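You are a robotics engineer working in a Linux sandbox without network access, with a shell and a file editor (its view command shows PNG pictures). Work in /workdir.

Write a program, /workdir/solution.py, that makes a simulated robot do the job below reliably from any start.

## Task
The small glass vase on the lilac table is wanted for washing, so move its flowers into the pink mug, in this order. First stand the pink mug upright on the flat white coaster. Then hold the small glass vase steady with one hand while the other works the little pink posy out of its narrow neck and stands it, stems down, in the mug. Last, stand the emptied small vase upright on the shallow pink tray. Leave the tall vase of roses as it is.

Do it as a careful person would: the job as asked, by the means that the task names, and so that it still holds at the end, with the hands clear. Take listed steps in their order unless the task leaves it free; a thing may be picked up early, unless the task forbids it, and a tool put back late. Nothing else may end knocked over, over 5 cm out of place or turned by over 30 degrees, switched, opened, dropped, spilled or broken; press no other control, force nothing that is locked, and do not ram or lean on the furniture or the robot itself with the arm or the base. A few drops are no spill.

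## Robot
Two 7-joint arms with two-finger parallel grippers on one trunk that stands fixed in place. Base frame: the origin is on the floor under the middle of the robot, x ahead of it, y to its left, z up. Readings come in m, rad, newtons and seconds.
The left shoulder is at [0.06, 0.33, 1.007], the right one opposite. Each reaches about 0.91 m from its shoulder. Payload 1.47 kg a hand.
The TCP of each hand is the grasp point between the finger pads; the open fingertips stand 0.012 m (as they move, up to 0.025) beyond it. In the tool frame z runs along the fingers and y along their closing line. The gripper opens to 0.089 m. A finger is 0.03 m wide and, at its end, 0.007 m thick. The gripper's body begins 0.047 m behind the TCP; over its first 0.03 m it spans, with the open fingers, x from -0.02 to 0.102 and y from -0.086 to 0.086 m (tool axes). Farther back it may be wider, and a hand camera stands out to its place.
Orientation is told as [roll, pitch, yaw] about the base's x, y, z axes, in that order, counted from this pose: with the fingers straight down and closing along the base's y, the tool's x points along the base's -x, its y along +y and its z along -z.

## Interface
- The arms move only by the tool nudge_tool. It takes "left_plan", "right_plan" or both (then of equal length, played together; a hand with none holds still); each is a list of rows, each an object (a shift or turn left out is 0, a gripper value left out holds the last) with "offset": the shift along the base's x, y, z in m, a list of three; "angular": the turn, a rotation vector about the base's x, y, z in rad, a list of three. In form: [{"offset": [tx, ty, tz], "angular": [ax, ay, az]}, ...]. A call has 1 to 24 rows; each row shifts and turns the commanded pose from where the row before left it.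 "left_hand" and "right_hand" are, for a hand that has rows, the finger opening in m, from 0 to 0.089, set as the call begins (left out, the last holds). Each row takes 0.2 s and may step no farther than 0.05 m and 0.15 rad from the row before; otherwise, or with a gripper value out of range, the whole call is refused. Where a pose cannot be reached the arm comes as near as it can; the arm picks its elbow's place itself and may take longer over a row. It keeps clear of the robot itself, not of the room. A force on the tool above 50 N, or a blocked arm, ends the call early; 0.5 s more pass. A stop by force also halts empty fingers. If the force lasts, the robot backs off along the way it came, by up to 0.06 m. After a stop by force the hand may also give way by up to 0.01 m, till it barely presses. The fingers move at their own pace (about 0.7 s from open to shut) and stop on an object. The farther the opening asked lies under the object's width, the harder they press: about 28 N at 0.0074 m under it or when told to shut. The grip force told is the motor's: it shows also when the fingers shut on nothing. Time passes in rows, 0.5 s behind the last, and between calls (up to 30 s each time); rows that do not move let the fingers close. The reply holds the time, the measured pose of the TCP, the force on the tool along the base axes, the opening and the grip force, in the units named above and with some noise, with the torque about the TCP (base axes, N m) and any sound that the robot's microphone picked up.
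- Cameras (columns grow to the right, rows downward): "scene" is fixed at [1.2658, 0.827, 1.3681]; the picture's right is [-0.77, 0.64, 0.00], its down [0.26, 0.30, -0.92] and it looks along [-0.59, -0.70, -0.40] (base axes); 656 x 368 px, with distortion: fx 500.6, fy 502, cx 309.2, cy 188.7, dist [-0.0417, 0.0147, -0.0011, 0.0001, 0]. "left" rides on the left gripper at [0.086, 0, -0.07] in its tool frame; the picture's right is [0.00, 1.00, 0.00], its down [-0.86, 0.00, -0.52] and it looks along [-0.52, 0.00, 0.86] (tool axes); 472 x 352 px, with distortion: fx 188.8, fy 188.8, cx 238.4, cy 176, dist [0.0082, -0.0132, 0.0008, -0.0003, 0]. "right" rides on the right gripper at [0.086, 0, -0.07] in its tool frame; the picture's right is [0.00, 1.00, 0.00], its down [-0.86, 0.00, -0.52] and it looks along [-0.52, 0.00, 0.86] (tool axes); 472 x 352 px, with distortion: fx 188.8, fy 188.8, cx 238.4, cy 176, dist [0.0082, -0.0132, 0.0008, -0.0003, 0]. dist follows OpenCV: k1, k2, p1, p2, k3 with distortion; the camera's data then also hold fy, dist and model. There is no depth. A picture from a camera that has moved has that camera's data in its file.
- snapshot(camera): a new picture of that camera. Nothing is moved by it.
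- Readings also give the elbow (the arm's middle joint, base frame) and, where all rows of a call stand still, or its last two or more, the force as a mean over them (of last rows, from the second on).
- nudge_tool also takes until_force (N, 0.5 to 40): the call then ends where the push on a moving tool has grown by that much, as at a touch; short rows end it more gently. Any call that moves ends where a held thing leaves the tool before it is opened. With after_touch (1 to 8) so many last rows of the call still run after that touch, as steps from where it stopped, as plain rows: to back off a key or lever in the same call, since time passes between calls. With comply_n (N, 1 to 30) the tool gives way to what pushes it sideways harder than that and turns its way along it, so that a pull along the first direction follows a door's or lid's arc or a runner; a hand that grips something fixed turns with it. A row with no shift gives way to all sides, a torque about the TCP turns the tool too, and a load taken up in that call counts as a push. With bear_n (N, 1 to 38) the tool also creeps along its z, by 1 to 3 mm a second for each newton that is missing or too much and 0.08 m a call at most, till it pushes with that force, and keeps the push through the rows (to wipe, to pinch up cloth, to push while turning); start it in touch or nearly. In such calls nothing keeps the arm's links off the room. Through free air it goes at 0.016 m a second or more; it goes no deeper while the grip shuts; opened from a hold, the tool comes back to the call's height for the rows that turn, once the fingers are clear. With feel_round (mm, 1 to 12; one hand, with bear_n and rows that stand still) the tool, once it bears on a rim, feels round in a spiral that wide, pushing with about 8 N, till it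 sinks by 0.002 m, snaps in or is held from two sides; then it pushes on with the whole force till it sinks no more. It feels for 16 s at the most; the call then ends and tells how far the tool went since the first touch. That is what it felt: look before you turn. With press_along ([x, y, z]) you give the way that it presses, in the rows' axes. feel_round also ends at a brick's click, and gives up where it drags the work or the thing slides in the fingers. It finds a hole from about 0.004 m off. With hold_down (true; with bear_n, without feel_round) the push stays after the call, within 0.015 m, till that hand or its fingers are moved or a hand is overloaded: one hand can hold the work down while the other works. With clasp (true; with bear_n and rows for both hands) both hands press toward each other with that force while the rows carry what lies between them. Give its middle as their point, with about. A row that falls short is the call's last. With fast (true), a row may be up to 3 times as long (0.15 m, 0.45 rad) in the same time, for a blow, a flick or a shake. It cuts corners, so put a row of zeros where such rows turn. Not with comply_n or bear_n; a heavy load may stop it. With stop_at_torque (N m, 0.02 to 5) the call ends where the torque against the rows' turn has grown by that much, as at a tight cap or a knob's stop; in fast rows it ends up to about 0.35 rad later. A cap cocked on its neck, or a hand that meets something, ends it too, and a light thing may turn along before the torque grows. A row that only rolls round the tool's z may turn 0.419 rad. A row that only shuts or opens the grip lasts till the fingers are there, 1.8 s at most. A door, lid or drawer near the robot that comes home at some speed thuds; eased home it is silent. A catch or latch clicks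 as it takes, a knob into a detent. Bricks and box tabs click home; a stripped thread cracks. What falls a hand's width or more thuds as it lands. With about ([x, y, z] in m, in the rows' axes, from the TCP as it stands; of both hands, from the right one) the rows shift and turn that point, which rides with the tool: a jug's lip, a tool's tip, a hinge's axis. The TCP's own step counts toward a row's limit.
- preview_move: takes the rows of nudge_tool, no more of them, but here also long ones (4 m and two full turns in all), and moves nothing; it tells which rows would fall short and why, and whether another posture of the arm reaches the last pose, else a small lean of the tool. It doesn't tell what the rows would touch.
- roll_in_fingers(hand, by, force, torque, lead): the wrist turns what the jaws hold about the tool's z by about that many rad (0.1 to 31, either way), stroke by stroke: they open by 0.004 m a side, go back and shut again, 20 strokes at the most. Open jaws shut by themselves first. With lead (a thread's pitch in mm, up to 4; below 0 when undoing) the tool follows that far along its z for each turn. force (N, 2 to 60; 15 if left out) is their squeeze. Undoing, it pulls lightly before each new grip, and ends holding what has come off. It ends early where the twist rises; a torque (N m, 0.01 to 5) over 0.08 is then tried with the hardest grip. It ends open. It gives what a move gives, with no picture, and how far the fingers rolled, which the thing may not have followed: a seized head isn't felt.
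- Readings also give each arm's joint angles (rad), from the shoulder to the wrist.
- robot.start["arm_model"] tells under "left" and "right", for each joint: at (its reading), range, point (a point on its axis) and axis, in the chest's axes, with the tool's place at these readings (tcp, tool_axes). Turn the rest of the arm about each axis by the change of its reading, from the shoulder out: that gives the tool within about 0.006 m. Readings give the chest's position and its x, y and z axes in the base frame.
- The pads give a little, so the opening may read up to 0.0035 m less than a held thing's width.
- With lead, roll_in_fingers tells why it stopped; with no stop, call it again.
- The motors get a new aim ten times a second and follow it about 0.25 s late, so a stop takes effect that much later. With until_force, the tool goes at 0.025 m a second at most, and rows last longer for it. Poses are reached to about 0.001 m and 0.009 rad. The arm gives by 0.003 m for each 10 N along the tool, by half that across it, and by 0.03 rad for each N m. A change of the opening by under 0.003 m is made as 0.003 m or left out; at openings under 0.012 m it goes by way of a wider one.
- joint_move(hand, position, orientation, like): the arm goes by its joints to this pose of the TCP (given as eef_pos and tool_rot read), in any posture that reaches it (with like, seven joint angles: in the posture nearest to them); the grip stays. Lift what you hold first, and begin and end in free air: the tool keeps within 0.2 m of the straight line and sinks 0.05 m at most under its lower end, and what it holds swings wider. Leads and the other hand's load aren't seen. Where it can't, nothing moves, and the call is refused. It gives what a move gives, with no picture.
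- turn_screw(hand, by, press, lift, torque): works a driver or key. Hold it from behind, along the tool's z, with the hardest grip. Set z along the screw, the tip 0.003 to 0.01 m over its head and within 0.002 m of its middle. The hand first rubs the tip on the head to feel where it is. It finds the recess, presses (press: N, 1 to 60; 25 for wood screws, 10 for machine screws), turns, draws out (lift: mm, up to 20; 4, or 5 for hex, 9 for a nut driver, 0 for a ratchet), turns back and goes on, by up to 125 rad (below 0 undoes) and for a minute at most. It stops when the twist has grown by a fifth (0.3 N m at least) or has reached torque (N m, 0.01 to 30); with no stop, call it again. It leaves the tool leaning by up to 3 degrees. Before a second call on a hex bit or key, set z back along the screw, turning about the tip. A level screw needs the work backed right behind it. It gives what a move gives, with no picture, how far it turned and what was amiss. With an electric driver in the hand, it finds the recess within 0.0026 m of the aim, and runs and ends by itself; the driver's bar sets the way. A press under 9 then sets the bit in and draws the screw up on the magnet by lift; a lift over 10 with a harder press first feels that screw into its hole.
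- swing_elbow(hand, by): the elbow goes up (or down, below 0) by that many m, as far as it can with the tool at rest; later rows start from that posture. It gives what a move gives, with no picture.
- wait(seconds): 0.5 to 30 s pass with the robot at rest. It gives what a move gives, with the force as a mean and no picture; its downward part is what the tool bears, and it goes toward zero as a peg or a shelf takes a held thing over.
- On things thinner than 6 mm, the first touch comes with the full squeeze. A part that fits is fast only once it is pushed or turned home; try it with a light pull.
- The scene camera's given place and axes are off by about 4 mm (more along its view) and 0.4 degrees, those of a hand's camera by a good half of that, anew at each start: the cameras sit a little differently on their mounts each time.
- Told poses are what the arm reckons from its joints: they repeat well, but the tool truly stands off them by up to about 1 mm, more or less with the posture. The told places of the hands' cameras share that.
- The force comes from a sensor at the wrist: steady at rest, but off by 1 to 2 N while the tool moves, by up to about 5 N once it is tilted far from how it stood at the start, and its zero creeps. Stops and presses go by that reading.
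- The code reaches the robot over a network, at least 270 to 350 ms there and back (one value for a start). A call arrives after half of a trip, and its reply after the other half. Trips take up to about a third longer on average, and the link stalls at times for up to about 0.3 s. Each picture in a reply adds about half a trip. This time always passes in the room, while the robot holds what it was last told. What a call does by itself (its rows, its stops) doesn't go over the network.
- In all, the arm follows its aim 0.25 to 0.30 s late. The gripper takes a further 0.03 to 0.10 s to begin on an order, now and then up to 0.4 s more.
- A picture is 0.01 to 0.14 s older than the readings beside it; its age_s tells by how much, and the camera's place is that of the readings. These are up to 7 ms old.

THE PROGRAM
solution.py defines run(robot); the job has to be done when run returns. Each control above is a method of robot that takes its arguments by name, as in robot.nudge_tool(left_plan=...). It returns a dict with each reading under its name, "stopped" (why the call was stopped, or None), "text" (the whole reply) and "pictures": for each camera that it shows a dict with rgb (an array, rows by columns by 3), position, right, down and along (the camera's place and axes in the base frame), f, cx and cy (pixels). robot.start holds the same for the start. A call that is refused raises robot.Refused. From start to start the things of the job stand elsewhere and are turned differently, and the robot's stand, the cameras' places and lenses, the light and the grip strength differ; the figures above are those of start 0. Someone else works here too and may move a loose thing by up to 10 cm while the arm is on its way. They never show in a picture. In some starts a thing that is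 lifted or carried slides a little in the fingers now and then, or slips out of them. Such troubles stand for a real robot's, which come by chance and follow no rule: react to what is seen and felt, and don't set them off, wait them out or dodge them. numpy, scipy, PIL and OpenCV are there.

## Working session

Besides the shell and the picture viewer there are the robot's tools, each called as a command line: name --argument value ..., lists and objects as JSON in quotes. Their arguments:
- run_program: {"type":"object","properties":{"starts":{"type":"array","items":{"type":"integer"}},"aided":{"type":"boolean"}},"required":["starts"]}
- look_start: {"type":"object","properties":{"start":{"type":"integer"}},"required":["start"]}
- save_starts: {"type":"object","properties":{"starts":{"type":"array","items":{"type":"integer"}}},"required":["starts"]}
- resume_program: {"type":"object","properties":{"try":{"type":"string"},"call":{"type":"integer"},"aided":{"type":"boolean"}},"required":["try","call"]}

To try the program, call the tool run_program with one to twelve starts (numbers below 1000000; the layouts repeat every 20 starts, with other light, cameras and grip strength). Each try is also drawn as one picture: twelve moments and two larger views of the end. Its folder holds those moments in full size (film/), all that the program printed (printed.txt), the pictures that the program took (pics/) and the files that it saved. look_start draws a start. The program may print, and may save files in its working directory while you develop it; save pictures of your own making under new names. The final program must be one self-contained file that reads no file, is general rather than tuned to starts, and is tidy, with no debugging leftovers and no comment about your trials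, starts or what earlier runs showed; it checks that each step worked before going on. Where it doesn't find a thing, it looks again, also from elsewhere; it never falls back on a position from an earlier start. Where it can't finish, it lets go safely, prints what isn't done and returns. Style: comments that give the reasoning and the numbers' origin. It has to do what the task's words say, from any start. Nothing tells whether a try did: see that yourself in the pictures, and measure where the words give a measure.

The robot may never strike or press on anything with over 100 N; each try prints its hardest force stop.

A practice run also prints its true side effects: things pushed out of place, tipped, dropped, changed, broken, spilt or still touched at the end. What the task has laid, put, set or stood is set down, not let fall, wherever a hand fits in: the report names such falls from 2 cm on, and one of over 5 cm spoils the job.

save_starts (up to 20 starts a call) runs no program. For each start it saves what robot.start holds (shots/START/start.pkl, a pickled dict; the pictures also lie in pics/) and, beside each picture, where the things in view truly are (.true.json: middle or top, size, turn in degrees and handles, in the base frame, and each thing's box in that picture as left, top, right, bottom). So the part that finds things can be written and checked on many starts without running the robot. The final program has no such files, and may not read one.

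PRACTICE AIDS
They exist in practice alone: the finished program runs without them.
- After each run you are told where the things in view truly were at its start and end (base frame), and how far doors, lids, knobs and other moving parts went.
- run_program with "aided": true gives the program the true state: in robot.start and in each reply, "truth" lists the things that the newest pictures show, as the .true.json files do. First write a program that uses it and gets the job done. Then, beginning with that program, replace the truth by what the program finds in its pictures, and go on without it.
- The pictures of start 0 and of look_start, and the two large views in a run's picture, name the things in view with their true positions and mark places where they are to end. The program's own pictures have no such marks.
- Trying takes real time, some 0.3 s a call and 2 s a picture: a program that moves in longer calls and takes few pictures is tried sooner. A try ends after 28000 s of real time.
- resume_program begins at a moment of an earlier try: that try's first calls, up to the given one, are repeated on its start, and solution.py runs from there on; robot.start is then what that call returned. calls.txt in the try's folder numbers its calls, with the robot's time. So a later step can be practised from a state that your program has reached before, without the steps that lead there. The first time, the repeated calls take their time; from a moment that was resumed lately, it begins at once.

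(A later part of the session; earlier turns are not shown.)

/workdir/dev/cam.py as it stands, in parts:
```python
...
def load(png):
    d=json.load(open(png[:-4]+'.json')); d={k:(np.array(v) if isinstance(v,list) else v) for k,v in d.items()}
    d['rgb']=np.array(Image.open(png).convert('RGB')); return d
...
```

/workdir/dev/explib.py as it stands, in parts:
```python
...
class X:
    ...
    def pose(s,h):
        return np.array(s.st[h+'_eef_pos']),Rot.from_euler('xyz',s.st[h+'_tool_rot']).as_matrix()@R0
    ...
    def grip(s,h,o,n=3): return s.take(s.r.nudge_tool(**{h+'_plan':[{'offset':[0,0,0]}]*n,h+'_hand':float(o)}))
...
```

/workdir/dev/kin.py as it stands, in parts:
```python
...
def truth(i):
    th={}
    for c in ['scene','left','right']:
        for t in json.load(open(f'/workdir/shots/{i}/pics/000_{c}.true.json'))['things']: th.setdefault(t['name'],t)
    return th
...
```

View /workdir/pics/a.png

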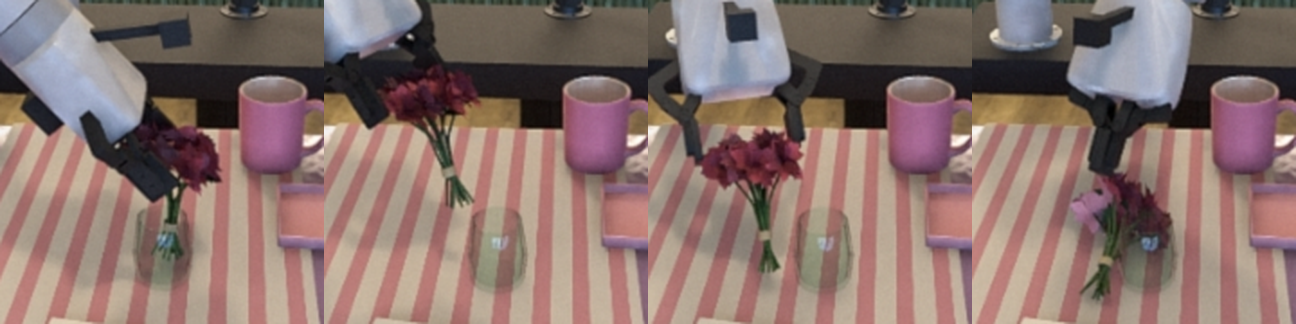

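```bash
mkdir -p /workdir/dev/src; cd /workdir/dev/src; cat > a_head.py <<'E'
"""Move the posy from the small glass vase into the pink mug, and the vase onto the tray.

1. The right hand stands the mug on the coaster, its handle facing away from the hand.
2. The left hand holds the vase on the table; the right hand takes the stems between the
   vase's lip and the flower heads, draws them out and stands them in the mug.
3. The left hand stands the empty vase on the tray.

Both hands need a clear, level run-up to the vase.  Where there is none, or where the flowers
are in the mug's way, the vase is first carried a little aside.

Every step is a loop of look, plan, act and look again, so a thing that somebody has moved or
that has slipped from the fingers is simply found anew.

A hand's pose is [x, y, z, yaw, pitch]: its fingers point along yaw, dip by pitch and close
level, and its camera is on top.  A thing's place is [x, y, z, turn].  Units: m, rad, N.
"""
import cv2
import numpy as np
from scipy.spatial.transform import Rotation

deg = np.radians

# Sizes, measured in camera pictures rectified to scale.
TABLE = 0.761                        # top of the runner; the bare table is 1 mm lower
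MUG_RADIUS, MUG_HEIGHT = 0.039, 0.095
HANDLE_REACH = 0.077                 # from the mug's axis
COASTER_HALF, COASTER_HEIGHT = 0.0475, 0.004
TRAY_HALF, TRAY_HEIGHT, TRAY_FLOOR = (0.070, 0.055), 0.015, 0.003
VASE_RADIUS, VASE_HEIGHT = 0.029, 0.068
HEADS_RADIUS, HEADS_HALF_HEIGHT = 0.055, 0.028
HEADS_ABOVE_FOOT = 0.114             # middle of the flower heads over the foot of the vase
POSY_LEAN = 0.028                    # the heads' shift when the posy leans its 20 degrees

# The robot, from its description and its arm model.
OPEN = 0.089
FINGER_HALF_WIDTH = 0.015
SHOULDER = {"left": np.array([0.06, 0.33, 1.007]), "right": np.array([0.06, -0.33, 1.007])}
UPPER_ARM, FOREARM = 0.2976, 0.3511
WRIST_BEHIND, WRIST_ASIDE = 0.247, 0.076     # the wrist's centre, from the TCP
INWARD = {"left": -1, "right": 1}            # the sign of a yaw toward the robot's middle
OTHER = {"left": "right", "right": "left"}

# At rest the hands wait high up at their own sides, where each camera sees the whole work area.
HOME = {side: np.array([0.47, -0.29 * s, 1.06, deg(30) * s, deg(52)]) for side, s in INWARD.items()}
HOME_POSTURE = [-0.1, -0.4, 0.2, 2.3, 0.7, 0.7, -0.9]    # elbow up, wrist in mid-range
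FLY = 1.0        # at this height the lowest part of a hand is 4 cm above the flowers
RUN_UP = 0.085   # a grip is approached along the fingers from here, just clear of the thing
LIFT = 0.025     # things are carried low, but a centimetre above the tray's rim

# Grips: the TCP's height over the thing's foot, and how far it stops short of the thing's axis.
# Mug: as deep as the palm, 47 mm behind the TCP, allows.  Vase: as low as the box under the
# gripper allows; a steeper hand would have its camera over the flowers.  Stems: the finger's
# lower edge a millimetre over the vase's lip.
GRIP = {"mug": (MUG_HEIGHT - 0.022, 0.003), "vase": (0.041, 0.006),
        "stems": (VASE_HEIGHT + FINGER_HALF_WIDTH + 0.002, 0.0)}
WIDTH = {"mug": 2 * MUG_RADIUS, "vase": 2 * VASE_RADIUS}
HOLD_PITCH = deg(12)
STEMS_OPENING = 0.055    # lets in the fan of stems, yet passes under most of the heads
HANDS_APART = deg(104)   # from this angle on the two grippers' knuckles miss each other


class Trouble(Exception):
    """Something did not go as planned; the step starts over with a new look."""


E
cat > b_geom.py <<'E'
# ---------------------------------------------------------------------------------------------
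# Geometry: the arms as balls, the things as rounded upright prisms
# ---------------------------------------------------------------------------------------------

def unit(v):
    return v / np.maximum(np.linalg.norm(v, axis=-1, keepdims=True), 1e-9)


def dot(a, b):
    return np.sum(a * b, axis=-1, keepdims=True)


def wrap(angle):
    return (angle + np.pi) % (2 * np.pi) - np.pi


def stack(*parts):
    return np.stack(np.broadcast_arrays(*parts), axis=-1).astype(float)


def apart(a, b):
    """Level distance between places."""
    return np.hypot(a[..., 0] - b[..., 0], a[..., 1] - b[..., 1])


def axes(pose):
    """The tool's x (camera side), y (closing line) and z (fingers) as rows."""
    cy, sy = np.cos(pose[..., 3]), np.sin(pose[..., 3])
    cp, sp = np.cos(pose[..., 4]), np.sin(pose[..., 4])
    return np.stack([stack(cy * sp, sy * sp, cp), stack(sy, -cy, 0), stack(cy * cp, sy * cp, -sp)], -2)


def shifted(pose, ahead=0.0, up=0.0, along=0.0):
    """The pose moved level along its yaw, straight up, and along its fingers."""
    level = ahead + along * np.cos(pose[..., 4])
    return pose + stack(level * np.cos(pose[..., 3]), level * np.sin(pose[..., 3]),
                        up - along * np.sin(pose[..., 4]), 0, 0)


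def aloft(pose):
    return shifted(pose, up=np.maximum(0, FLY - pose[..., 2]))


def grip_pose(name, place, yaw, pitch):
    height, short = GRIP[name]
    return shifted(stack(place[..., 0], place[..., 1], place[..., 2] + height, yaw, pitch), ahead=-short)


def bearing(side, place):
    """The direction from an arm's shoulder to a place."""
    return np.arctan2(place[..., 1] - SHOULDER[side][1], place[..., 0] - SHOULDER[side][0])


def between(waypoints, n):
    """n poses along each straight leg; the leg's steps become the first axis."""
    return np.concatenate([np.linspace(a, b, n) for a, b in zip(waypoints, waypoints[1:])])


def hand_balls(opening):
    """[x, y, z, radius] in the tool's frame, traced from pictures of the gripper."""
    tip = 0.012 + 0.0125 * (1 - (opening / OPEN) ** 3)       # the fingers swing forward as they shut
    half = [(x, opening / 2 + 0.006, tip - back, 0.007)       # finger
            for x in (-0.009, 0.009) for back in (0.006, 0.02, 0.035)]
    half += [(0, opening / 2 + 0.022, tip - 0.056, 0.014),    # finger's pivot
             (0, 0.056 + 0.2 * opening, -0.062, 0.013),       # knuckle
             (0, 0.034, -0.068, 0.022), (0, 0.012, -0.07, 0.024),                  # palm
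             (0, 0.022, -0.1, 0.033), (0, 0.012, -0.135, 0.039),                   # body
             (-0.051, 0.014, -0.084, 0.004), (-0.051, 0.014, -0.111, 0.004)]       # box underneath
    middle = [(0.092, 0, -0.079, 0.018), (0.06, 0, -0.103, 0.01), (-0.038, 0, -0.097, 0.017),
              (0, 0, -0.18, 0.041), (0, 0, -0.215, 0.041), (0, 0, -0.25, 0.043)]   # camera, wrist
    return np.array(half + [(x, -y, z, r) for x, y, z, r in half] + middle)


def spare_reach(side, pose):
    """How much farther the wrist could go from the shoulder, at best."""
    fingers = axes(pose)[..., 2, :]
    flange = pose[..., :3] - WRIST_BEHIND * fingers - SHOULDER[side]
    along = dot(flange, fingers)
    across = np.linalg.norm(flange - along * fingers, axis=-1)
    return UPPER_ARM + FOREARM - np.hypot(along[..., 0], across - WRIST_ASIDE)


def elbow_and_wrist(side, pose):
    """Where an elbow-up arm has them.  The wrist stands off the tool's axis on the side that the
    forearm comes from, so the two are found by iteration."""
    shoulder, fingers = SHOULDER[side], axes(pose)[..., 2, :]
    flange = pose[..., :3] - WRIST_BEHIND * fingers
    wrist = flange
    for _ in range(5):
        span = np.clip(np.linalg.norm(wrist - shoulder, axis=-1, keepdims=True), 0.1, UPPER_ARM + FOREARM)
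        line = unit(wrist - shoulder)
        out = (UPPER_ARM ** 2 - FOREARM ** 2 + span ** 2) / (2 * span)
        rise = np.sqrt(np.maximum(UPPER_ARM ** 2 - out ** 2, 0))
        elbow = shoulder + out * line + rise * unit([0, 0, 1] - line[..., 2:] * line)
        forearm = unit(wrist - elbow) - [0, 0, 0.2]          # its roll axis dips by 12 degrees more
        wrist = (wrist + flange - WRIST_ASIDE * unit(forearm - dot(forearm, fingers) * fingers)) / 2
    return elbow, wrist


def with_radius(points, radius):
    return np.concatenate([points, np.broadcast_to(np.reshape(radius, (-1, 1)), points.shape[:-1] + (1,))], -1)


def arm_balls(side, pose, opening):
    """[x, y, z, radius] of the hand, the wrist and the forearm, in the base frame."""
    hand = hand_balls(opening)
    elbow, wrist = elbow_and_wrist(side, pose)
    forearm = np.stack([wrist + t * (elbow - wrist) for t in np.linspace(0, 1, 6)], -2)
    return np.concatenate([with_radius(pose[..., None, :3] + hand[:, :3] @ axes(pose), hand[:, 3]),
                           with_radius(forearm, 0.058)], -2)


def rings(*levels):
    """Small balls that outline a round thing; each level is (radius, height)."""
    turns = np.linspace(0, 2 * np.pi, 12, endpoint=False)
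    return np.concatenate([stack((r - 0.004) * np.cos(turns), (r - 0.004) * np.sin(turns), z, 0.004)
                           for r, z in levels])


def outline(name, with_posy=False):
    """Balls of a thing that is carried, in its own frame (origin at its foot, handle along x)."""
    if name == "mug":
        handle = [(0.058, 0, 0.08, 0.007), (0.07, 0, 0.055, 0.007), (0.058, 0, 0.03, 0.007)]
        return np.concatenate([rings(*[(MUG_RADIUS, z) for z in (0.004, 0.035, 0.065, 0.091)]), handle])
    heads = [(HEADS_RADIUS + POSY_LEAN, 0.085), (HEADS_RADIUS + POSY_LEAN, 0.12)] if with_posy else []
    return rings((VASE_RADIUS, 0.004), (VASE_RADIUS, 0.035), (VASE_RADIUS, 0.064), *heads)


def placed(balls, place):
    """Balls given in a thing's own frame, brought to the base frame."""
    c, s = np.cos(place[..., 3:4]), np.sin(place[..., 3:4])
    x, y, z, r = balls.T
    return stack(place[..., 0:1] + c * x - s * y, place[..., 1:2] + s * x + c * y, place[..., 2:3] + z, r)


def carried(name, pose, turn=0.0):
    """The place of a thing in the hand; turn is its direction relative to the hand's yaw."""
    height, short = GRIP[name]
    centre = shifted(pose, ahead=short, up=-height)
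    return stack(centre[..., 0], centre[..., 1], centre[..., 2], pose[..., 3] + turn)


def solids(things, without=()):
    """Each thing as prisms (x, y, turn, half length, half width, rounding, bottom, top)."""
    found = {}
    for name, (x, y, z, turn) in things.items():
        if name == "mug":
            middle, half = (HANDLE_REACH + MUG_RADIUS) / 2, (HANDLE_REACH - MUG_RADIUS) / 2
            found["mug"] = (x, y, 0, 0, 0, MUG_RADIUS, z, z + MUG_HEIGHT)
            found["handle"] = (x + middle * np.cos(turn), y + middle * np.sin(turn), turn,
                               half - 0.007, 0, 0.007, z + 0.02, z + MUG_HEIGHT - 0.008)
        elif name == "coaster":
            found[name] = (x, y, turn, COASTER_HALF, COASTER_HALF, 0, z, z + COASTER_HEIGHT)
        elif name == "tray":
            found[name] = (x, y, turn, *TRAY_HALF, 0, z, z + TRAY_HEIGHT)
        elif name == "vase":
            found[name] = (x, y, 0, 0, 0, VASE_RADIUS, z, z + VASE_HEIGHT)
        elif name == "heads":
            found[name] = (x, y, 0, 0, 0, HEADS_RADIUS, z - HEADS_HALF_HEIGHT, z + HEADS_HALF_HEIGHT)
    return {name: prism for name, prism in found.items() if name not in without}


def gap(balls, prisms, other_balls=None):
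    """The least distance from a set of balls to the things and to another set of balls.

    The grips' heights already keep the hands off the table, and the coaster is little more than
    table.  A millimetre is safe there, so these gaps count five-fold."""
    x, y, z, r = np.moveaxis(balls, -1, 0)
    least = 5 * (z - r - TABLE + 0.001) + 0.005
    for name, (px, py, turn, half_x, half_y, rounding, bottom, top) in prisms.items():
        c, s = np.cos(turn), np.sin(turn)
        out_x = np.abs(c * (x - px) + s * (y - py)) - half_x
        out_y = np.abs(c * (y - py) - s * (x - px)) - half_y
        level = np.maximum(np.hypot(np.maximum(out_x, 0), np.maximum(out_y, 0)) - rounding, 0)
        upward = np.maximum(np.maximum(bottom - z, z - top), 0) * (2 if name == "tray" else 1)
        if name == "coaster":
            least = np.minimum(least, np.hypot(level, 5 * np.maximum(z - r - top, 0)))
        else:
            least = np.minimum(least, np.hypot(level, upward) - r)
    least = least.min(-1)
    if other_balls is not None:
        squared = (dot(balls[..., :3], balls[..., :3]) + dot(other_balls[:, :3], other_balls[:, :3]).T
                   - 2 * balls[..., :3] @ other_balls[:, :3].T)
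        distance = np.sqrt(np.maximum(squared, 0)) - balls[..., 3:] - other_balls[:, 3]
        least = np.minimum(least, distance.min((-1, -2)))
    return least


E
cat > c_plan.py <<'E'
# ---------------------------------------------------------------------------------------------
# Planning
# ---------------------------------------------------------------------------------------------

TIGHT = 0.008    # the least gap accepted: about twice the cameras' error
ROOMY = 0.025    # a wider gap than this is no better
BLOCKED = -1.0


def room_at(side, grips, opening, prisms, other_balls=None):
    """The gap around a hand that comes down from above and runs up to these grips."""
    before = shifted(grips, along=-RUN_UP)
    poses = np.stack([shifted(before, up=0.1), shifted(before, up=0.05), before,
                      shifted(grips, along=-RUN_UP * 2 / 3), shifted(grips, along=-RUN_UP / 3), grips])
    room = gap(arm_balls(side, poses, opening), prisms, other_balls).min(0)
    return np.where(spare_reach(side, poses).min(0) > 0.001, np.minimum(room, ROOMY), BLOCKED)


def awkwardness(side, grips):
    """A cost for the wrist.  A level hand in line with its arm is at the limit of two wrist joints,
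    so a yaw some 30 degrees inward of the arm is best; a stretched arm has no play left."""
    inward = INWARD[side] * (grips[..., 3] - bearing(side, grips))
    return (0.3 * np.abs(inward - deg(30)) + 0.3 * (inward < deg(12))
            + np.maximum(0, 1 - spare_reach(side, grips) / 0.03))


def cost_of(side, grips, room):
    return np.where(room >= TIGHT, awkwardness(side, grips) + 2 * (1 - room / ROOMY), np.inf)


def cheapest_first(cost, most):
    """The indices of the possible choices in an array of costs."""
    order = np.argsort(cost, axis=None)[:most]
    return [np.unravel_index(i, cost.shape) for i in order if np.isfinite(cost.flat[i])]


def level_yaws(side, place):
    """Yaws for a nearly level hand: inward of the arm, since the wrist cannot swing through that line."""
    return bearing(side, place)[..., None] + INWARD[side] * deg(np.arange(4, 75, 5))


def carry_path(side, start, end, opening, load, prisms, other_balls):
    """Waypoints from start to end that keep the arm and its load clear: straight if that is roomy,
    else by the best single corner.  load gives the load's balls at the hand's poses."""
    def room(waypoints):
        poses = between(waypoints, 10)
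        balls = np.concatenate([arm_balls(side, poses, opening), load(poses)], -2)
        gaps = np.where(spare_reach(side, poses) > 0.001, gap(balls, prisms, other_balls), BLOCKED)
        return np.minimum(gaps.min(0), ROOMY)

    straight = room([start, end])
    if straight >= min(0.015, room([start, start]), room([end, end])) - 0.001 and straight >= TIGHT / 2:
        return [start, end]
    x, y, yaw = np.meshgrid(np.arange(0.5, 0.9, 0.055), np.arange(-0.27, 0.33, 0.055),
                            np.linspace(start[3], end[3], 3))
    corners = stack(x, y, max(start[2], end[2]), yaw, start[4]).reshape(-1, 5)
    rooms = room([np.broadcast_to(start, corners.shape), corners, np.broadcast_to(end, corners.shape)])
    length = apart(corners, start) + apart(corners, end)
    best = np.argmin(np.where(rooms >= TIGHT / 2, length - 10 * rooms, np.inf))
    if rooms[best] >= max(TIGHT / 2, straight + 0.002):
        return [start, corners[best], end]
    return [start, end] if straight >= TIGHT / 2 else None


def load_of(name, turn=0.0, with_posy=False):
    return lambda poses: placed(outline(name, with_posy), carried(name, poses, turn))


def low_carry(side, grip, release, name, load, prisms, other_balls):
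    """The whole way from a grip to the release, or None."""
    path = carry_path(side, shifted(grip, up=LIFT), shifted(release, up=LIFT + grip[2] - release[2]),
                      WIDTH[name], load, prisms, other_balls)
    return path and [grip, *path, release]


def mug_moves(things, goal, pitches, other_balls):
    """Ways for the right hand to stand the mug at goal, the best first.

    The pitch stays the same all the way, which keeps the mug upright.  The handle has to lie
    ahead of the fingers, and to end pointing away from the arm, so that the fingers can later
    pass down beside the mug."""
    mug = things["mug"]
    around = solids(things, without=("mug", "handle"))
    pitch = np.asarray(pitches)[:, None]
    grips = grip_pose("mug", mug, bearing("right", mug) + deg(np.arange(-150, 151, 10)), pitch)
    releases = grip_pose("mug", goal, bearing("right", goal) + deg(np.arange(-60, 81, 10)), pitch)
    turn = wrap(mug[3] - grips[..., 3])
    take = cost_of("right", grips, room_at("right", grips, OPEN, around, other_balls))
    take = take + np.where(np.abs(turn) < deg(52), 0.5 * np.abs(turn), np.inf) + np.abs(pitch - deg(55))
    put = cost_of("right", releases, room_at("right", releases, OPEN, around, other_balls))
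    handle = releases[:, None, :, 3] + turn[:, :, None]
    off_line = np.abs(wrap(handle - bearing("right", goal) - deg(20)))
    standing = placed(outline("mug"), stack(goal[0], goal[1], goal[2] + 0.005, handle))
    fits = gap(standing, solids(things, without=("mug", "handle", "coaster"))) >= TIGHT
    cost = take[:, :, None] + put[:, None, :] + np.where(fits & (off_line < deg(55)), 0.6 * off_line, np.inf)
    for p, i, j in cheapest_first(cost, 12):
        way = low_carry("right", grips[p, i], releases[p, j], "mug", load_of("mug", turn[p, i]), around, other_balls)
        if way:
            yield way


def vase_moves(side, things, goal, other_balls, grip=None):
    """Ways to stand the vase at goal, the best first; from the given grip, if it is held already."""
    around = solids(things, without=("vase", "heads"))
    if grip is None:
        # A steeper hand gets its box over the tray; at 20 degrees its palm is just under the heads.
        pitch = np.array([[HOLD_PITCH], [deg(20)]])
        grips = grip_pose("vase", things["vase"], level_yaws(side, things["vase"]), pitch)
        take = cost_of(side, grips, room_at(side, grips, OPEN, around, other_balls)) + 4 * pitch
    else:
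        pitch, grips, take = grip[4].reshape(1, 1), grip.reshape(1, 1, 5), np.zeros((1, 1))
    releases = grip_pose("vase", goal, level_yaws(side, goal), pitch)
    put = cost_of(side, releases, room_at(side, releases, OPEN, around, other_balls))
    for p, i, j in cheapest_first(take[:, :, None] + put[:, None, :], 4):
        way = low_carry(side, grips[p, i], releases[p, j], "vase", load_of("vase", with_posy="heads" in things),
                        around, other_balls)
        if way:
            yield way


def two_hand_costs(things, spots):
    """For the vase at each spot: the left hand's grips on it, the right hand's grips on the stems,
    and the cost of every pair of them."""
    around = solids(things, without=("vase", "heads"))
    holds = grip_pose("vase", spots[:, None], level_yaws("left", spots), HOLD_PITCH)
    pinches = grip_pose("stems", spots[:, None], level_yaws("right", spots), 0.0)
    left = cost_of("left", holds, room_at("left", holds, OPEN, around))
    right = cost_of("right", pinches, room_at("right", pinches, STEMS_OPENING, around))
    angle = pinches[:, None, :, 3] - holds[:, :, None, 3]
    crowding = np.where(angle >= HANDS_APART, 2 * np.maximum(0, HANDS_APART + deg(10) - angle), np.inf)
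    return holds, pinches, left[:, :, None] + right[:, None, :] + crowding


# In the right hand the stems lie this far ahead of the TCP and end this far below it.
STEMS_AHEAD, STEMS_BELOW = 0.011, 0.078
# The open fingers go down this far beside the mug, to get out from under the flower heads.
DUCK = 0.028


def posy_load(poses):
    centre = shifted(poses, ahead=STEMS_AHEAD)
    balls = rings((0.02, 0.004 - STEMS_BELOW), (0.015, -0.04), (HEADS_RADIUS, 0.015), (HEADS_RADIUS, 0.045))
    return placed(balls, centre[..., :4])


def posy_moves(things, start, left_balls):
    """Ways for the right hand from start to the pose where it lets the posy go, the best first."""
    mug = things["mug"]
    rim = mug[2] + MUG_HEIGHT
    yaws = bearing("right", mug) + deg(np.arange(4, 75, 5))
    releases = shifted(stack(mug[0], mug[1], rim + FINGER_HALF_WIDTH + 0.002, yaws, 0), ahead=-STEMS_AHEAD)
    room = room_at("right", shifted(releases, up=-DUCK), OPEN, solids(things, without=("mug", "heads")), left_balls)
    cost = cost_of("right", shifted(releases, up=-DUCK), room)
    height = rim + STEMS_BELOW + 0.018
    raised = shifted(start, up=max(0, height - start[2]))
    for (i,) in cheapest_first(cost, 4):
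        path = carry_path("right", raised, shifted(releases[i], up=height - releases[i, 2]), 0.03, posy_load,
                          solids(things, without=("heads",)), left_balls)
        if path:
            yield [start, *path, releases[i]]


def pulled_out(pinch):
    """The right hand's pose once the stems' ends are a finger's breadth over the vase's lip."""
    return shifted(pinch, ahead=-0.018, up=0.078)


def two_hand_plans(things, spot):
    """Pairs of the left hand's hold and the right hand's pinch for the vase at spot, from which the
    posy can go on to the mug, the best first."""
    holds, pinches, cost = two_hand_costs(things, spot[None])
    for _, i, j in cheapest_first(cost, 4):
        hold, pinch = holds[0, i], pinches[0, j]
        # The way is checked from the height of the left hand's camera on, where the posy is free of it.
        start = shifted(pulled_out(pinch), ahead=-0.01, up=0.03)
        way = next(posy_moves({**things, "vase": spot}, start, arm_balls("left", hold, WIDTH["vase"])), None)
        if way:
            yield hold, pinch, way


def free_spots(things, later, keep_clear=None):
    """Spots for the vase, the best first: on the open table, near to where it stands, and with room
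    for both hands once the things stand as in later.  With keep_clear (balls that the mug's move
    sweeps) spots without that room follow as a last resort."""
    x, y = np.meshgrid(np.arange(0.56, 0.85, 0.025), np.arange(-0.2, 0.31, 0.025))
    spots = stack(x, y, TABLE, 0).reshape(-1, 4)
    standing = placed(outline("vase", with_posy=True), spots + [0, 0, 0.003, 0])
    room = gap(standing, solids(things, without=("vase", "heads")), keep_clear)
    spots = spots[(room >= ROOMY * 0.9) & (apart(spots, things["coaster"]) > 0.11)]
    cost = two_hand_costs(later, spots)[2].min((1, 2))
    if keep_clear is not None:
        cost = np.minimum(cost, 10)
    for (i,) in cheapest_first(cost + 3 * apart(spots, things["vase"]), 60):
        if cost[i] == 10 or next(two_hand_plans(later, spots[i]), None):
            yield spots[i]


E
cd ..; cat > plantest.py <<'E'
import sys,time
from kin import truth
exec(''.join(open(f'/workdir/dev/src/{n}.py').read() for n in ['a_head','b_geom','c_plan']))
def world(i):
    th=truth(i);T={}
    t=th['mug'];a=deg(t['yaw']);T['mug']=np.array([t['centre'][0]-.019*np.cos(a),t['centre'][1]-.019*np.sin(a),TABLE,a])
    for n,k in (('coaster','coaster'),('tray','nib drying tray'),('vase','small glass vase')):
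        T[n]=np.array([*th[k]['centre'][:2],TABLE,deg(th[k]['yaw'])])
    T['heads']=T['vase']+[0,-.006,HEADS_ABOVE_FOOT,0];return T
def f(p):return '(%.2f %.2f y%d p%d)'%(p[0],p[1],np.degrees(p[3]),round(np.degrees(p[4])))
HB={s:arm_balls(s,HOME[s],OPEN) for s in HOME}
def sim(T):
    out=''
    goal=T['coaster']+[0,0,COASTER_HEIGHT,0];P=deg(np.arange(30,71,5))
    way=next(mug_moves(T,goal,P,HB['left']),None)
    if way is None:
        bare={k:v for k,v in T.items() if k not in('vase','heads')}
        way=next(mug_moves(bare,goal,P,HB['left']),None)
        if way is None:
            w=next(mug_moves(T,T['mug'],deg([70,80,90]),HB['left']),None)
            if w is None:return 'NO TURN'
            T['mug']=carried('mug',w[-1],T['mug'][3]-w[0][3]);return 'TURN '+sim(T)
        turn=T['mug'][3]-way[0][3];poses=between([shifted(way[0],along=-RUN_UP),*way,shifted(way[-1],along=-RUN_UP)],5)
        sweep=np.concatenate([arm_balls('right',poses,OPEN),load_of('mug',turn)(poses)],-2).reshape(-1,4);sweep=sweep[sweep[:,2]-sweep[:,3]<0.94]
        later={**T,'mug':carried('mug',way[-1],turn)}
        for spot in free_spots(T,later,sweep):
            w=None
            for s in('left','right'):
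                w=next(vase_moves(s,T,spot,HB[OTHER[s]]),None)
                if w:break
            if w:break
        else:return 'NO ROOM'
        out+=f'room {s} {f(w[0])}->{f(w[-1])}{len(w)} ';T['vase']=spot;T['heads']=spot+[0,0,HEADS_ABOVE_FOOT,0]
        way=next(mug_moves(T,goal,P,HB['left']),None)
        if way is None:return out+'NO MUG'
    out+=f'mug {f(way[0])}->{f(way[-1])}{len(way)} ';T['mug']=carried('mug',way[-1],T['mug'][3]-way[0][3])
    pl=next(two_hand_plans(T,T['vase']),None)
    if pl is None:
        for spot in free_spots(T,T):
            w=next(vase_moves('left',T,spot,HB['right']),None)
            if w:break
        else:return out+'NO SPOT'
        out+=f'move {f(w[0])}->{f(w[-1])}{len(w)} ';T['vase']=spot;T['heads']=spot+[0,0,HEADS_ABOVE_FOOT,0]
        pl=next(two_hand_plans(T,T['vase']),None)
    out+='L%d R%d in%d/%d '%(*np.degrees([pl[0][3],pl[1][3],pl[2][-1][3]]),len(pl[2]))
    T['heads']=T['mug']+[0,0,0.115,0];E={k:v for k,v in T.items() if k!='heads'}
    w=next(vase_moves('left',E,T['tray']+[0,0,TRAY_FLOOR,0],HB['right'],pl[0]),None)
    return out+('NO TRAY' if w is None else 'tray%d/%d'%(np.degrees(w[-1][3]),len(w)))
if __name__=='__main__':
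    for i in range(20):
        t=time.time();r=sim(world(i));print(i,r,'%.0fs'%(time.time()-t))
E
python3 plantest.py
```

```text
0 NO TURN 0s
1 mug (0.56 -0.26 y27 p55)->(0.71 -0.29 y54 p55)4 L-88 R40 in33/4 tray-88/4 0s
2 room left (0.74 0.09 y-23 p12)->(0.58 0.15 y-47 p12)4 mug (0.48 -0.03 y55 p30)->(0.87 0.02 y33 p30)4 L-47 R71 in37/4 tray-24/4 1s
3 mug (0.52 -0.18 y148 p45)->(0.82 -0.06 y59 p45)5 L-86 R37 in48/4 tray-24/4 0s
4 room left (0.75 -0.01 y-45 p20)->(0.61 0.03 y-58 p20)4 mug (0.57 -0.17 y97 p55)->(0.78 -0.11 y37 p55)4 L-53 R61 in46/4 tray-89/4 0s
5 mug (0.48 -0.09 y49 p55)->(0.71 -0.18 y42 p55)4 L-86 R42 in41/4 tray-24/4 0s
6 mug (0.58 -0.18 y96 p55)->(0.75 -0.07 y70 p55)4 move (0.75 0.04 y-46 p20)->(0.63 0.03 y-56 p20)4 L-51 R65 in49/4 tray-24/4 0s
7 mug (0.56 -0.10 y124 p55)->(0.71 -0.18 y32 p55)4 L-86 R42 in41/4 tray-24/4 0s
8 TURN mug (0.51 0.12 y75 p55)->(0.67 -0.09 y41 p55)4 L-89 R38 in50/4 tray-19/4 0s
9 mug (0.48 0.10 y-24 p45)->(0.81 -0.07 y69 p45)5 L-86 R32 in48/4 tray-24/4 0s
10 room left (0.75 -0.06 y-48 p20)->(0.78 0.08 y-68 p20)4 mug (0.54 -0.04 y-78 p50)->(0.87 -0.13 y34 p50)4 L-73 R58 in43/4 tray-88/4 1s
11 room left (0.75 -0.06 y-48 p20)->(0.76 0.15 y-48 p20)4 mug (0.52 0.04 y79 p35)->(0.88 -0.12 y34 p35)4 L-53 R63 in43/4 tray-88/4 0s
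12 mug (0.50 -0.04 y83 p55)->(0.64 -0.01 y49 p55)4 move (0.75 0.10 y-88 p12)->(0.83 0.03 y-60 p12)4 L-60 R53 in58/4 tray-24/4 0s
13 mug (0.54 -0.11 y164 p60)->(0.71 -0.13 y37 p60)4 L-88 R40 in46/4 tray-24/4 0s
14 mug (0.52 -0.02 y-86 p55)->(0.80 -0.07 y69 p55)5 L-86 R32 in48/4 tray-24/4 0s
15 room left (0.80 -0.01 y-43 p20)->(0.58 0.10 y-52 p20)4 mug (0.63 -0.14 y-82 p50)->(0.84 -0.11 y45 p50)4 L-52 R68 in44/4 tray-88/4 1s
16 mug (0.64 -0.07 y-46 p55)->(0.70 -0.28 y34 p55)4 move (0.80 -0.06 y-46 p20)->(0.66 -0.07 y-63 p20)4 L-63 R52 in33/4 tray-87/4 0s
17 TURN mug (0.59 -0.09 y75 p35)->(0.83 -0.08 y48 p35)5 L-86 R47 in47/4 tray-24/4 0s
18 mug (0.57 -0.15 y159 p65)->(0.78 -0.07 y60 p65)5 move (0.74 0.04 y-26 p12)->(0.63 0.01 y-58 p12)4 L-58 R58 in49/4 tray-24/4 1s
19 mug (0.55 0.01 y-75 p60)->(0.70 -0.08 y61 p60)4 move (0.74 0.04 y-26 p12)->(0.61 0.08 y-53 p12)4 L-53 R65 in50/4 tray-24/4 0s
```

```bash
cd /workdir; ls; ls dev dev/src runs; cat dev/src/a_head.py dev/src/b_geom.py
```

```text
dev
pics
runs
shots
solution.py
start0
summ.py
dev:
cam.py
carve.py
e1.py
e2.py
e3.py
e4.py
e5.py
e6.py
e7.py
e8.py
e9.py
explib.py
grid.py
grid2.py
kin.py
mont.py
plantest.py
posy.npy
reach.py
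src

dev/src:
a_head.py
b_geom.py
c_plan.py

runs:
002_start13
003_start13
004_start13
005_start7
006_start12
007_start12
008_start12
009_start12
010_start11
"""Move the posy from the small glass vase into the pink mug, and the vase onto the tray.

1. The right hand stands the mug on the coaster, its handle facing away from the hand.
2. The left hand holds the vase on the table; the right hand takes the stems between the
   vase's lip and the flower heads, draws them out and stands them in the mug.
3. The left hand stands the empty vase on the tray.

Both hands need a clear, level run-up to the vase.  Where there is none, or where the flowers
are in the mug's way, the vase is first carried a little aside.

Every step is a loop of look, plan, act and look again, so a thing that somebody has moved or
that has slipped from the fingers is simply found anew.

A hand's pose is [x, y, z, yaw, pitch]: its fingers point along yaw, dip by pitch and close
level, and its camera is on top.  A thing's place is [x, y, z, turn].  Units: m, rad, N.
"""
import cv2
import numpy as np
from scipy.spatial.transform import Rotation

deg = np.radians

# Sizes, measured in camera pictures rectified to scale.
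TABLE = 0.761                        # top of the runner; the bare table is 1 mm lower
MUG_RADIUS, MUG_HEIGHT = 0.039, 0.095
HANDLE_REACH = 0.077                 # from the mug's axis
COASTER_HALF, COASTER_HEIGHT = 0.0475, 0.004
TRAY_HALF, TRAY_HEIGHT, TRAY_FLOOR = (0.070, 0.055), 0.015, 0.003
VASE_RADIUS, VASE_HEIGHT = 0.029, 0.068
HEADS_RADIUS, HEADS_HALF_HEIGHT = 0.055, 0.028
HEADS_ABOVE_FOOT = 0.114             # middle of the flower heads over the foot of the vase
POSY_LEAN = 0.028                    # the heads' shift when the posy leans its 20 degrees

# The robot, from its description and its arm model.
OPEN = 0.089
FINGER_HALF_WIDTH = 0.015
SHOULDER = {"left": np.array([0.06, 0.33, 1.007]), "right": np.array([0.06, -0.33, 1.007])}
UPPER_ARM, FOREARM = 0.2976, 0.3511
WRIST_BEHIND, WRIST_ASIDE = 0.247, 0.076     # the wrist's centre, from the TCP
INWARD = {"left": -1, "right": 1}            # the sign of a yaw toward the robot's middle
OTHER = {"left": "right", "right": "left"}

# At rest the hands wait high up at their own sides, where each camera sees the whole work area.
HOME = {side: np.array([0.47, -0.29 * s, 1.06, deg(30) * s, deg(52)]) for side, s in INWARD.items()}
HOME_POSTURE = [-0.1, -0.4, 0.2, 2.3, 0.7, 0.7, -0.9]    # elbow up, wrist in mid-range
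FLY = 1.0        # at this height the lowest part of a hand is 4 cm above the flowers
RUN_UP = 0.085   # a grip is approached along the fingers from here, just clear of the thing
LIFT = 0.025     # things are carried low, but a centimetre above the tray's rim

# Grips: the TCP's height over the thing's foot, and how far it stops short of the thing's axis.
# Mug: as deep as the palm, 47 mm behind the TCP, allows.  Vase: as low as the box under the
# gripper allows; a steeper hand would have its camera over the flowers.  Stems: the finger's
# lower edge a millimetre over the vase's lip.
GRIP = {"mug": (MUG_HEIGHT - 0.022, 0.003), "vase": (0.041, 0.006),
        "stems": (VASE_HEIGHT + FINGER_HALF_WIDTH + 0.002, 0.0)}
WIDTH = {"mug": 2 * MUG_RADIUS, "vase": 2 * VASE_RADIUS}
HOLD_PITCH = deg(12)
STEMS_OPENING = 0.055    # lets in the fan of stems, yet passes under most of the heads
HANDS_APART = deg(104)   # from this angle on the two grippers' knuckles miss each other


class Trouble(Exception):
    """Something did not go as planned; the step starts over with a new look."""


# ---------------------------------------------------------------------------------------------
# Geometry: the arms as balls, the things as rounded upright prisms
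# ---------------------------------------------------------------------------------------------

def unit(v):
    return v / np.maximum(np.linalg.norm(v, axis=-1, keepdims=True), 1e-9)


def dot(a, b):
    return np.sum(a * b, axis=-1, keepdims=True)


def wrap(angle):
    return (angle + np.pi) % (2 * np.pi) - np.pi


def stack(*parts):
    return np.stack(np.broadcast_arrays(*parts), axis=-1).astype(float)


def apart(a, b):
    """Level distance between places."""
    return np.hypot(a[..., 0] - b[..., 0], a[..., 1] - b[..., 1])


def axes(pose):
    """The tool's x (camera side), y (closing line) and z (fingers) as rows."""
    cy, sy = np.cos(pose[..., 3]), np.sin(pose[..., 3])
    cp, sp = np.cos(pose[..., 4]), np.sin(pose[..., 4])
    return np.stack([stack(cy * sp, sy * sp, cp), stack(sy, -cy, 0), stack(cy * cp, sy * cp, -sp)], -2)


def shifted(pose, ahead=0.0, up=0.0, along=0.0):
    """The pose moved level along its yaw, straight up, and along its fingers."""
    level = ahead + along * np.cos(pose[..., 4])
    return pose + stack(level * np.cos(pose[..., 3]), level * np.sin(pose[..., 3]),
                        up - along * np.sin(pose[..., 4]), 0, 0)


def aloft(pose):
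    return shifted(pose, up=np.maximum(0, FLY - pose[..., 2]))


def grip_pose(name, place, yaw, pitch):
    height, short = GRIP[name]
    return shifted(stack(place[..., 0], place[..., 1], place[..., 2] + height, yaw, pitch), ahead=-short)


def bearing(side, place):
    """The direction from an arm's shoulder to a place."""
    return np.arctan2(place[..., 1] - SHOULDER[side][1], place[..., 0] - SHOULDER[side][0])


def between(waypoints, n):
    """n poses along each straight leg; the leg's steps become the first axis."""
    return np.concatenate([np.linspace(a, b, n) for a, b in zip(waypoints, waypoints[1:])])


def hand_balls(opening):
    """[x, y, z, radius] in the tool's frame, traced from pictures of the gripper."""
    tip = 0.012 + 0.0125 * (1 - (opening / OPEN) ** 3)       # the fingers swing forward as they shut
    half = [(x, opening / 2 + 0.006, tip - back, 0.007)       # finger
            for x in (-0.009, 0.009) for back in (0.006, 0.02, 0.035)]
    half += [(0, opening / 2 + 0.022, tip - 0.056, 0.014),    # finger's pivot
             (0, 0.056 + 0.2 * opening, -0.062, 0.013),       # knuckle
             (0, 0.034, -0.068, 0.022), (0, 0.012, -0.07, 0.024),                  # palm
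             (0, 0.022, -0.1, 0.033), (0, 0.012, -0.135, 0.039),                   # body
             (-0.051, 0.014, -0.084, 0.004), (-0.051, 0.014, -0.111, 0.004)]       # box underneath
    middle = [(0.092, 0, -0.079, 0.018), (0.06, 0, -0.103, 0.01), (-0.038, 0, -0.097, 0.017),
              (0, 0, -0.18, 0.041), (0, 0, -0.215, 0.041), (0, 0, -0.25, 0.043)]   # camera, wrist
    return np.array(half + [(x, -y, z, r) for x, y, z, r in half] + middle)


def spare_reach(side, pose):
    """How much farther the wrist could go from the shoulder, at best."""
    fingers = axes(pose)[..., 2, :]
    flange = pose[..., :3] - WRIST_BEHIND * fingers - SHOULDER[side]
    along = dot(flange, fingers)
    across = np.linalg.norm(flange - along * fingers, axis=-1)
    return UPPER_ARM + FOREARM - np.hypot(along[..., 0], across - WRIST_ASIDE)


def elbow_and_wrist(side, pose):
    """Where an elbow-up arm has them.  The wrist stands off the tool's axis on the side that the
    forearm comes from, so the two are found by iteration."""
    shoulder, fingers = SHOULDER[side], axes(pose)[..., 2, :]
    flange = pose[..., :3] - WRIST_BEHIND * fingers
    wrist = flange
    for _ in range(5):
        span = np.clip(np.linalg.norm(wrist - shoulder, axis=-1, keepdims=True), 0.1, UPPER_ARM + FOREARM)
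        line = unit(wrist - shoulder)
        out = (UPPER_ARM ** 2 - FOREARM ** 2 + span ** 2) / (2 * span)
        rise = np.sqrt(np.maximum(UPPER_ARM ** 2 - out ** 2, 0))
        elbow = shoulder + out * line + rise * unit([0, 0, 1] - line[..., 2:] * line)
        forearm = unit(wrist - elbow) - [0, 0, 0.2]          # its roll axis dips by 12 degrees more
        wrist = (wrist + flange - WRIST_ASIDE * unit(forearm - dot(forearm, fingers) * fingers)) / 2
    return elbow, wrist


def with_radius(points, radius):
    return np.concatenate([points, np.broadcast_to(np.reshape(radius, (-1, 1)), points.shape[:-1] + (1,))], -1)


def arm_balls(side, pose, opening):
    """[x, y, z, radius] of the hand, the wrist and the forearm, in the base frame."""
    hand = hand_balls(opening)
    elbow, wrist = elbow_and_wrist(side, pose)
    forearm = np.stack([wrist + t * (elbow - wrist) for t in np.linspace(0, 1, 6)], -2)
    return np.concatenate([with_radius(pose[..., None, :3] + hand[:, :3] @ axes(pose), hand[:, 3]),
                           with_radius(forearm, 0.058)], -2)


def rings(*levels):
    """Small balls that outline a round thing; each level is (radius, height)."""
    turns = np.linspace(0, 2 * np.pi, 12, endpoint=False)
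    return np.concatenate([stack((r - 0.004) * np.cos(turns), (r - 0.004) * np.sin(turns), z, 0.004)
                           for r, z in levels])


def outline(name, with_posy=False):
    """Balls of a thing that is carried, in its own frame (origin at its foot, handle along x)."""
    if name == "mug":
        handle = [(0.058, 0, 0.08, 0.007), (0.07, 0, 0.055, 0.007), (0.058, 0, 0.03, 0.007)]
        return np.concatenate([rings(*[(MUG_RADIUS, z) for z in (0.004, 0.035, 0.065, 0.091)]), handle])
    heads = [(HEADS_RADIUS + POSY_LEAN, 0.085), (HEADS_RADIUS + POSY_LEAN, 0.12)] if with_posy else []
    return rings((VASE_RADIUS, 0.004), (VASE_RADIUS, 0.035), (VASE_RADIUS, 0.064), *heads)


def placed(balls, place):
    """Balls given in a thing's own frame, brought to the base frame."""
    c, s = np.cos(place[..., 3:4]), np.sin(place[..., 3:4])
    x, y, z, r = balls.T
    return stack(place[..., 0:1] + c * x - s * y, place[..., 1:2] + s * x + c * y, place[..., 2:3] + z, r)


def carried(name, pose, turn=0.0):
    """The place of a thing in the hand; turn is its direction relative to the hand's yaw."""
    height, short = GRIP[name]
    centre = shifted(pose, ahead=short, up=-height)
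    return stack(centre[..., 0], centre[..., 1], centre[..., 2], pose[..., 3] + turn)


def solids(things, without=()):
    """Each thing as prisms (x, y, turn, half length, half width, rounding, bottom, top)."""
    found = {}
    for name, (x, y, z, turn) in things.items():
        if name == "mug":
            middle, half = (HANDLE_REACH + MUG_RADIUS) / 2, (HANDLE_REACH - MUG_RADIUS) / 2
            found["mug"] = (x, y, 0, 0, 0, MUG_RADIUS, z, z + MUG_HEIGHT)
            found["handle"] = (x + middle * np.cos(turn), y + middle * np.sin(turn), turn,
                               half - 0.007, 0, 0.007, z + 0.02, z + MUG_HEIGHT - 0.008)
        elif name == "coaster":
            found[name] = (x, y, turn, COASTER_HALF, COASTER_HALF, 0, z, z + COASTER_HEIGHT)
        elif name == "tray":
            found[name] = (x, y, turn, *TRAY_HALF, 0, z, z + TRAY_HEIGHT)
        elif name == "vase":
            found[name] = (x, y, 0, 0, 0, VASE_RADIUS, z, z + VASE_HEIGHT)
        elif name == "heads":
            found[name] = (x, y, 0, 0, 0, HEADS_RADIUS, z - HEADS_HALF_HEIGHT, z + HEADS_HALF_HEIGHT)
    return {name: prism for name, prism in found.items() if name not in without}


def gap(balls, prisms, other_balls=None):
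    """The least distance from a set of balls to the things and to another set of balls.

    The grips' heights already keep the hands off the table, and the coaster is little more than
    table.  A millimetre is safe there, so these gaps count five-fold."""
    x, y, z, r = np.moveaxis(balls, -1, 0)
    least = 5 * (z - r - TABLE + 0.001) + 0.005
    for name, (px, py, turn, half_x, half_y, rounding, bottom, top) in prisms.items():
        c, s = np.cos(turn), np.sin(turn)
        out_x = np.abs(c * (x - px) + s * (y - py)) - half_x
        out_y = np.abs(c * (y - py) - s * (x - px)) - half_y
        level = np.maximum(np.hypot(np.maximum(out_x, 0), np.maximum(out_y, 0)) - rounding, 0)
        upward = np.maximum(np.maximum(bottom - z, z - top), 0) * (2 if name == "tray" else 1)
        if name == "coaster":
            least = np.minimum(least, np.hypot(level, 5 * np.maximum(z - r - top, 0)))
        else:
            least = np.minimum(least, np.hypot(level, upward) - r)
    least = least.min(-1)
    if other_balls is not None:
        squared = (dot(balls[..., :3], balls[..., :3]) + dot(other_balls[:, :3], other_balls[:, :3]).T
                   - 2 * balls[..., :3] @ other_balls[:, :3].T)
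        distance = np.sqrt(np.maximum(squared, 0)) - balls[..., 3:] - other_balls[:, 3]
        least = np.minimum(least, distance.min((-1, -2)))
    return least
```

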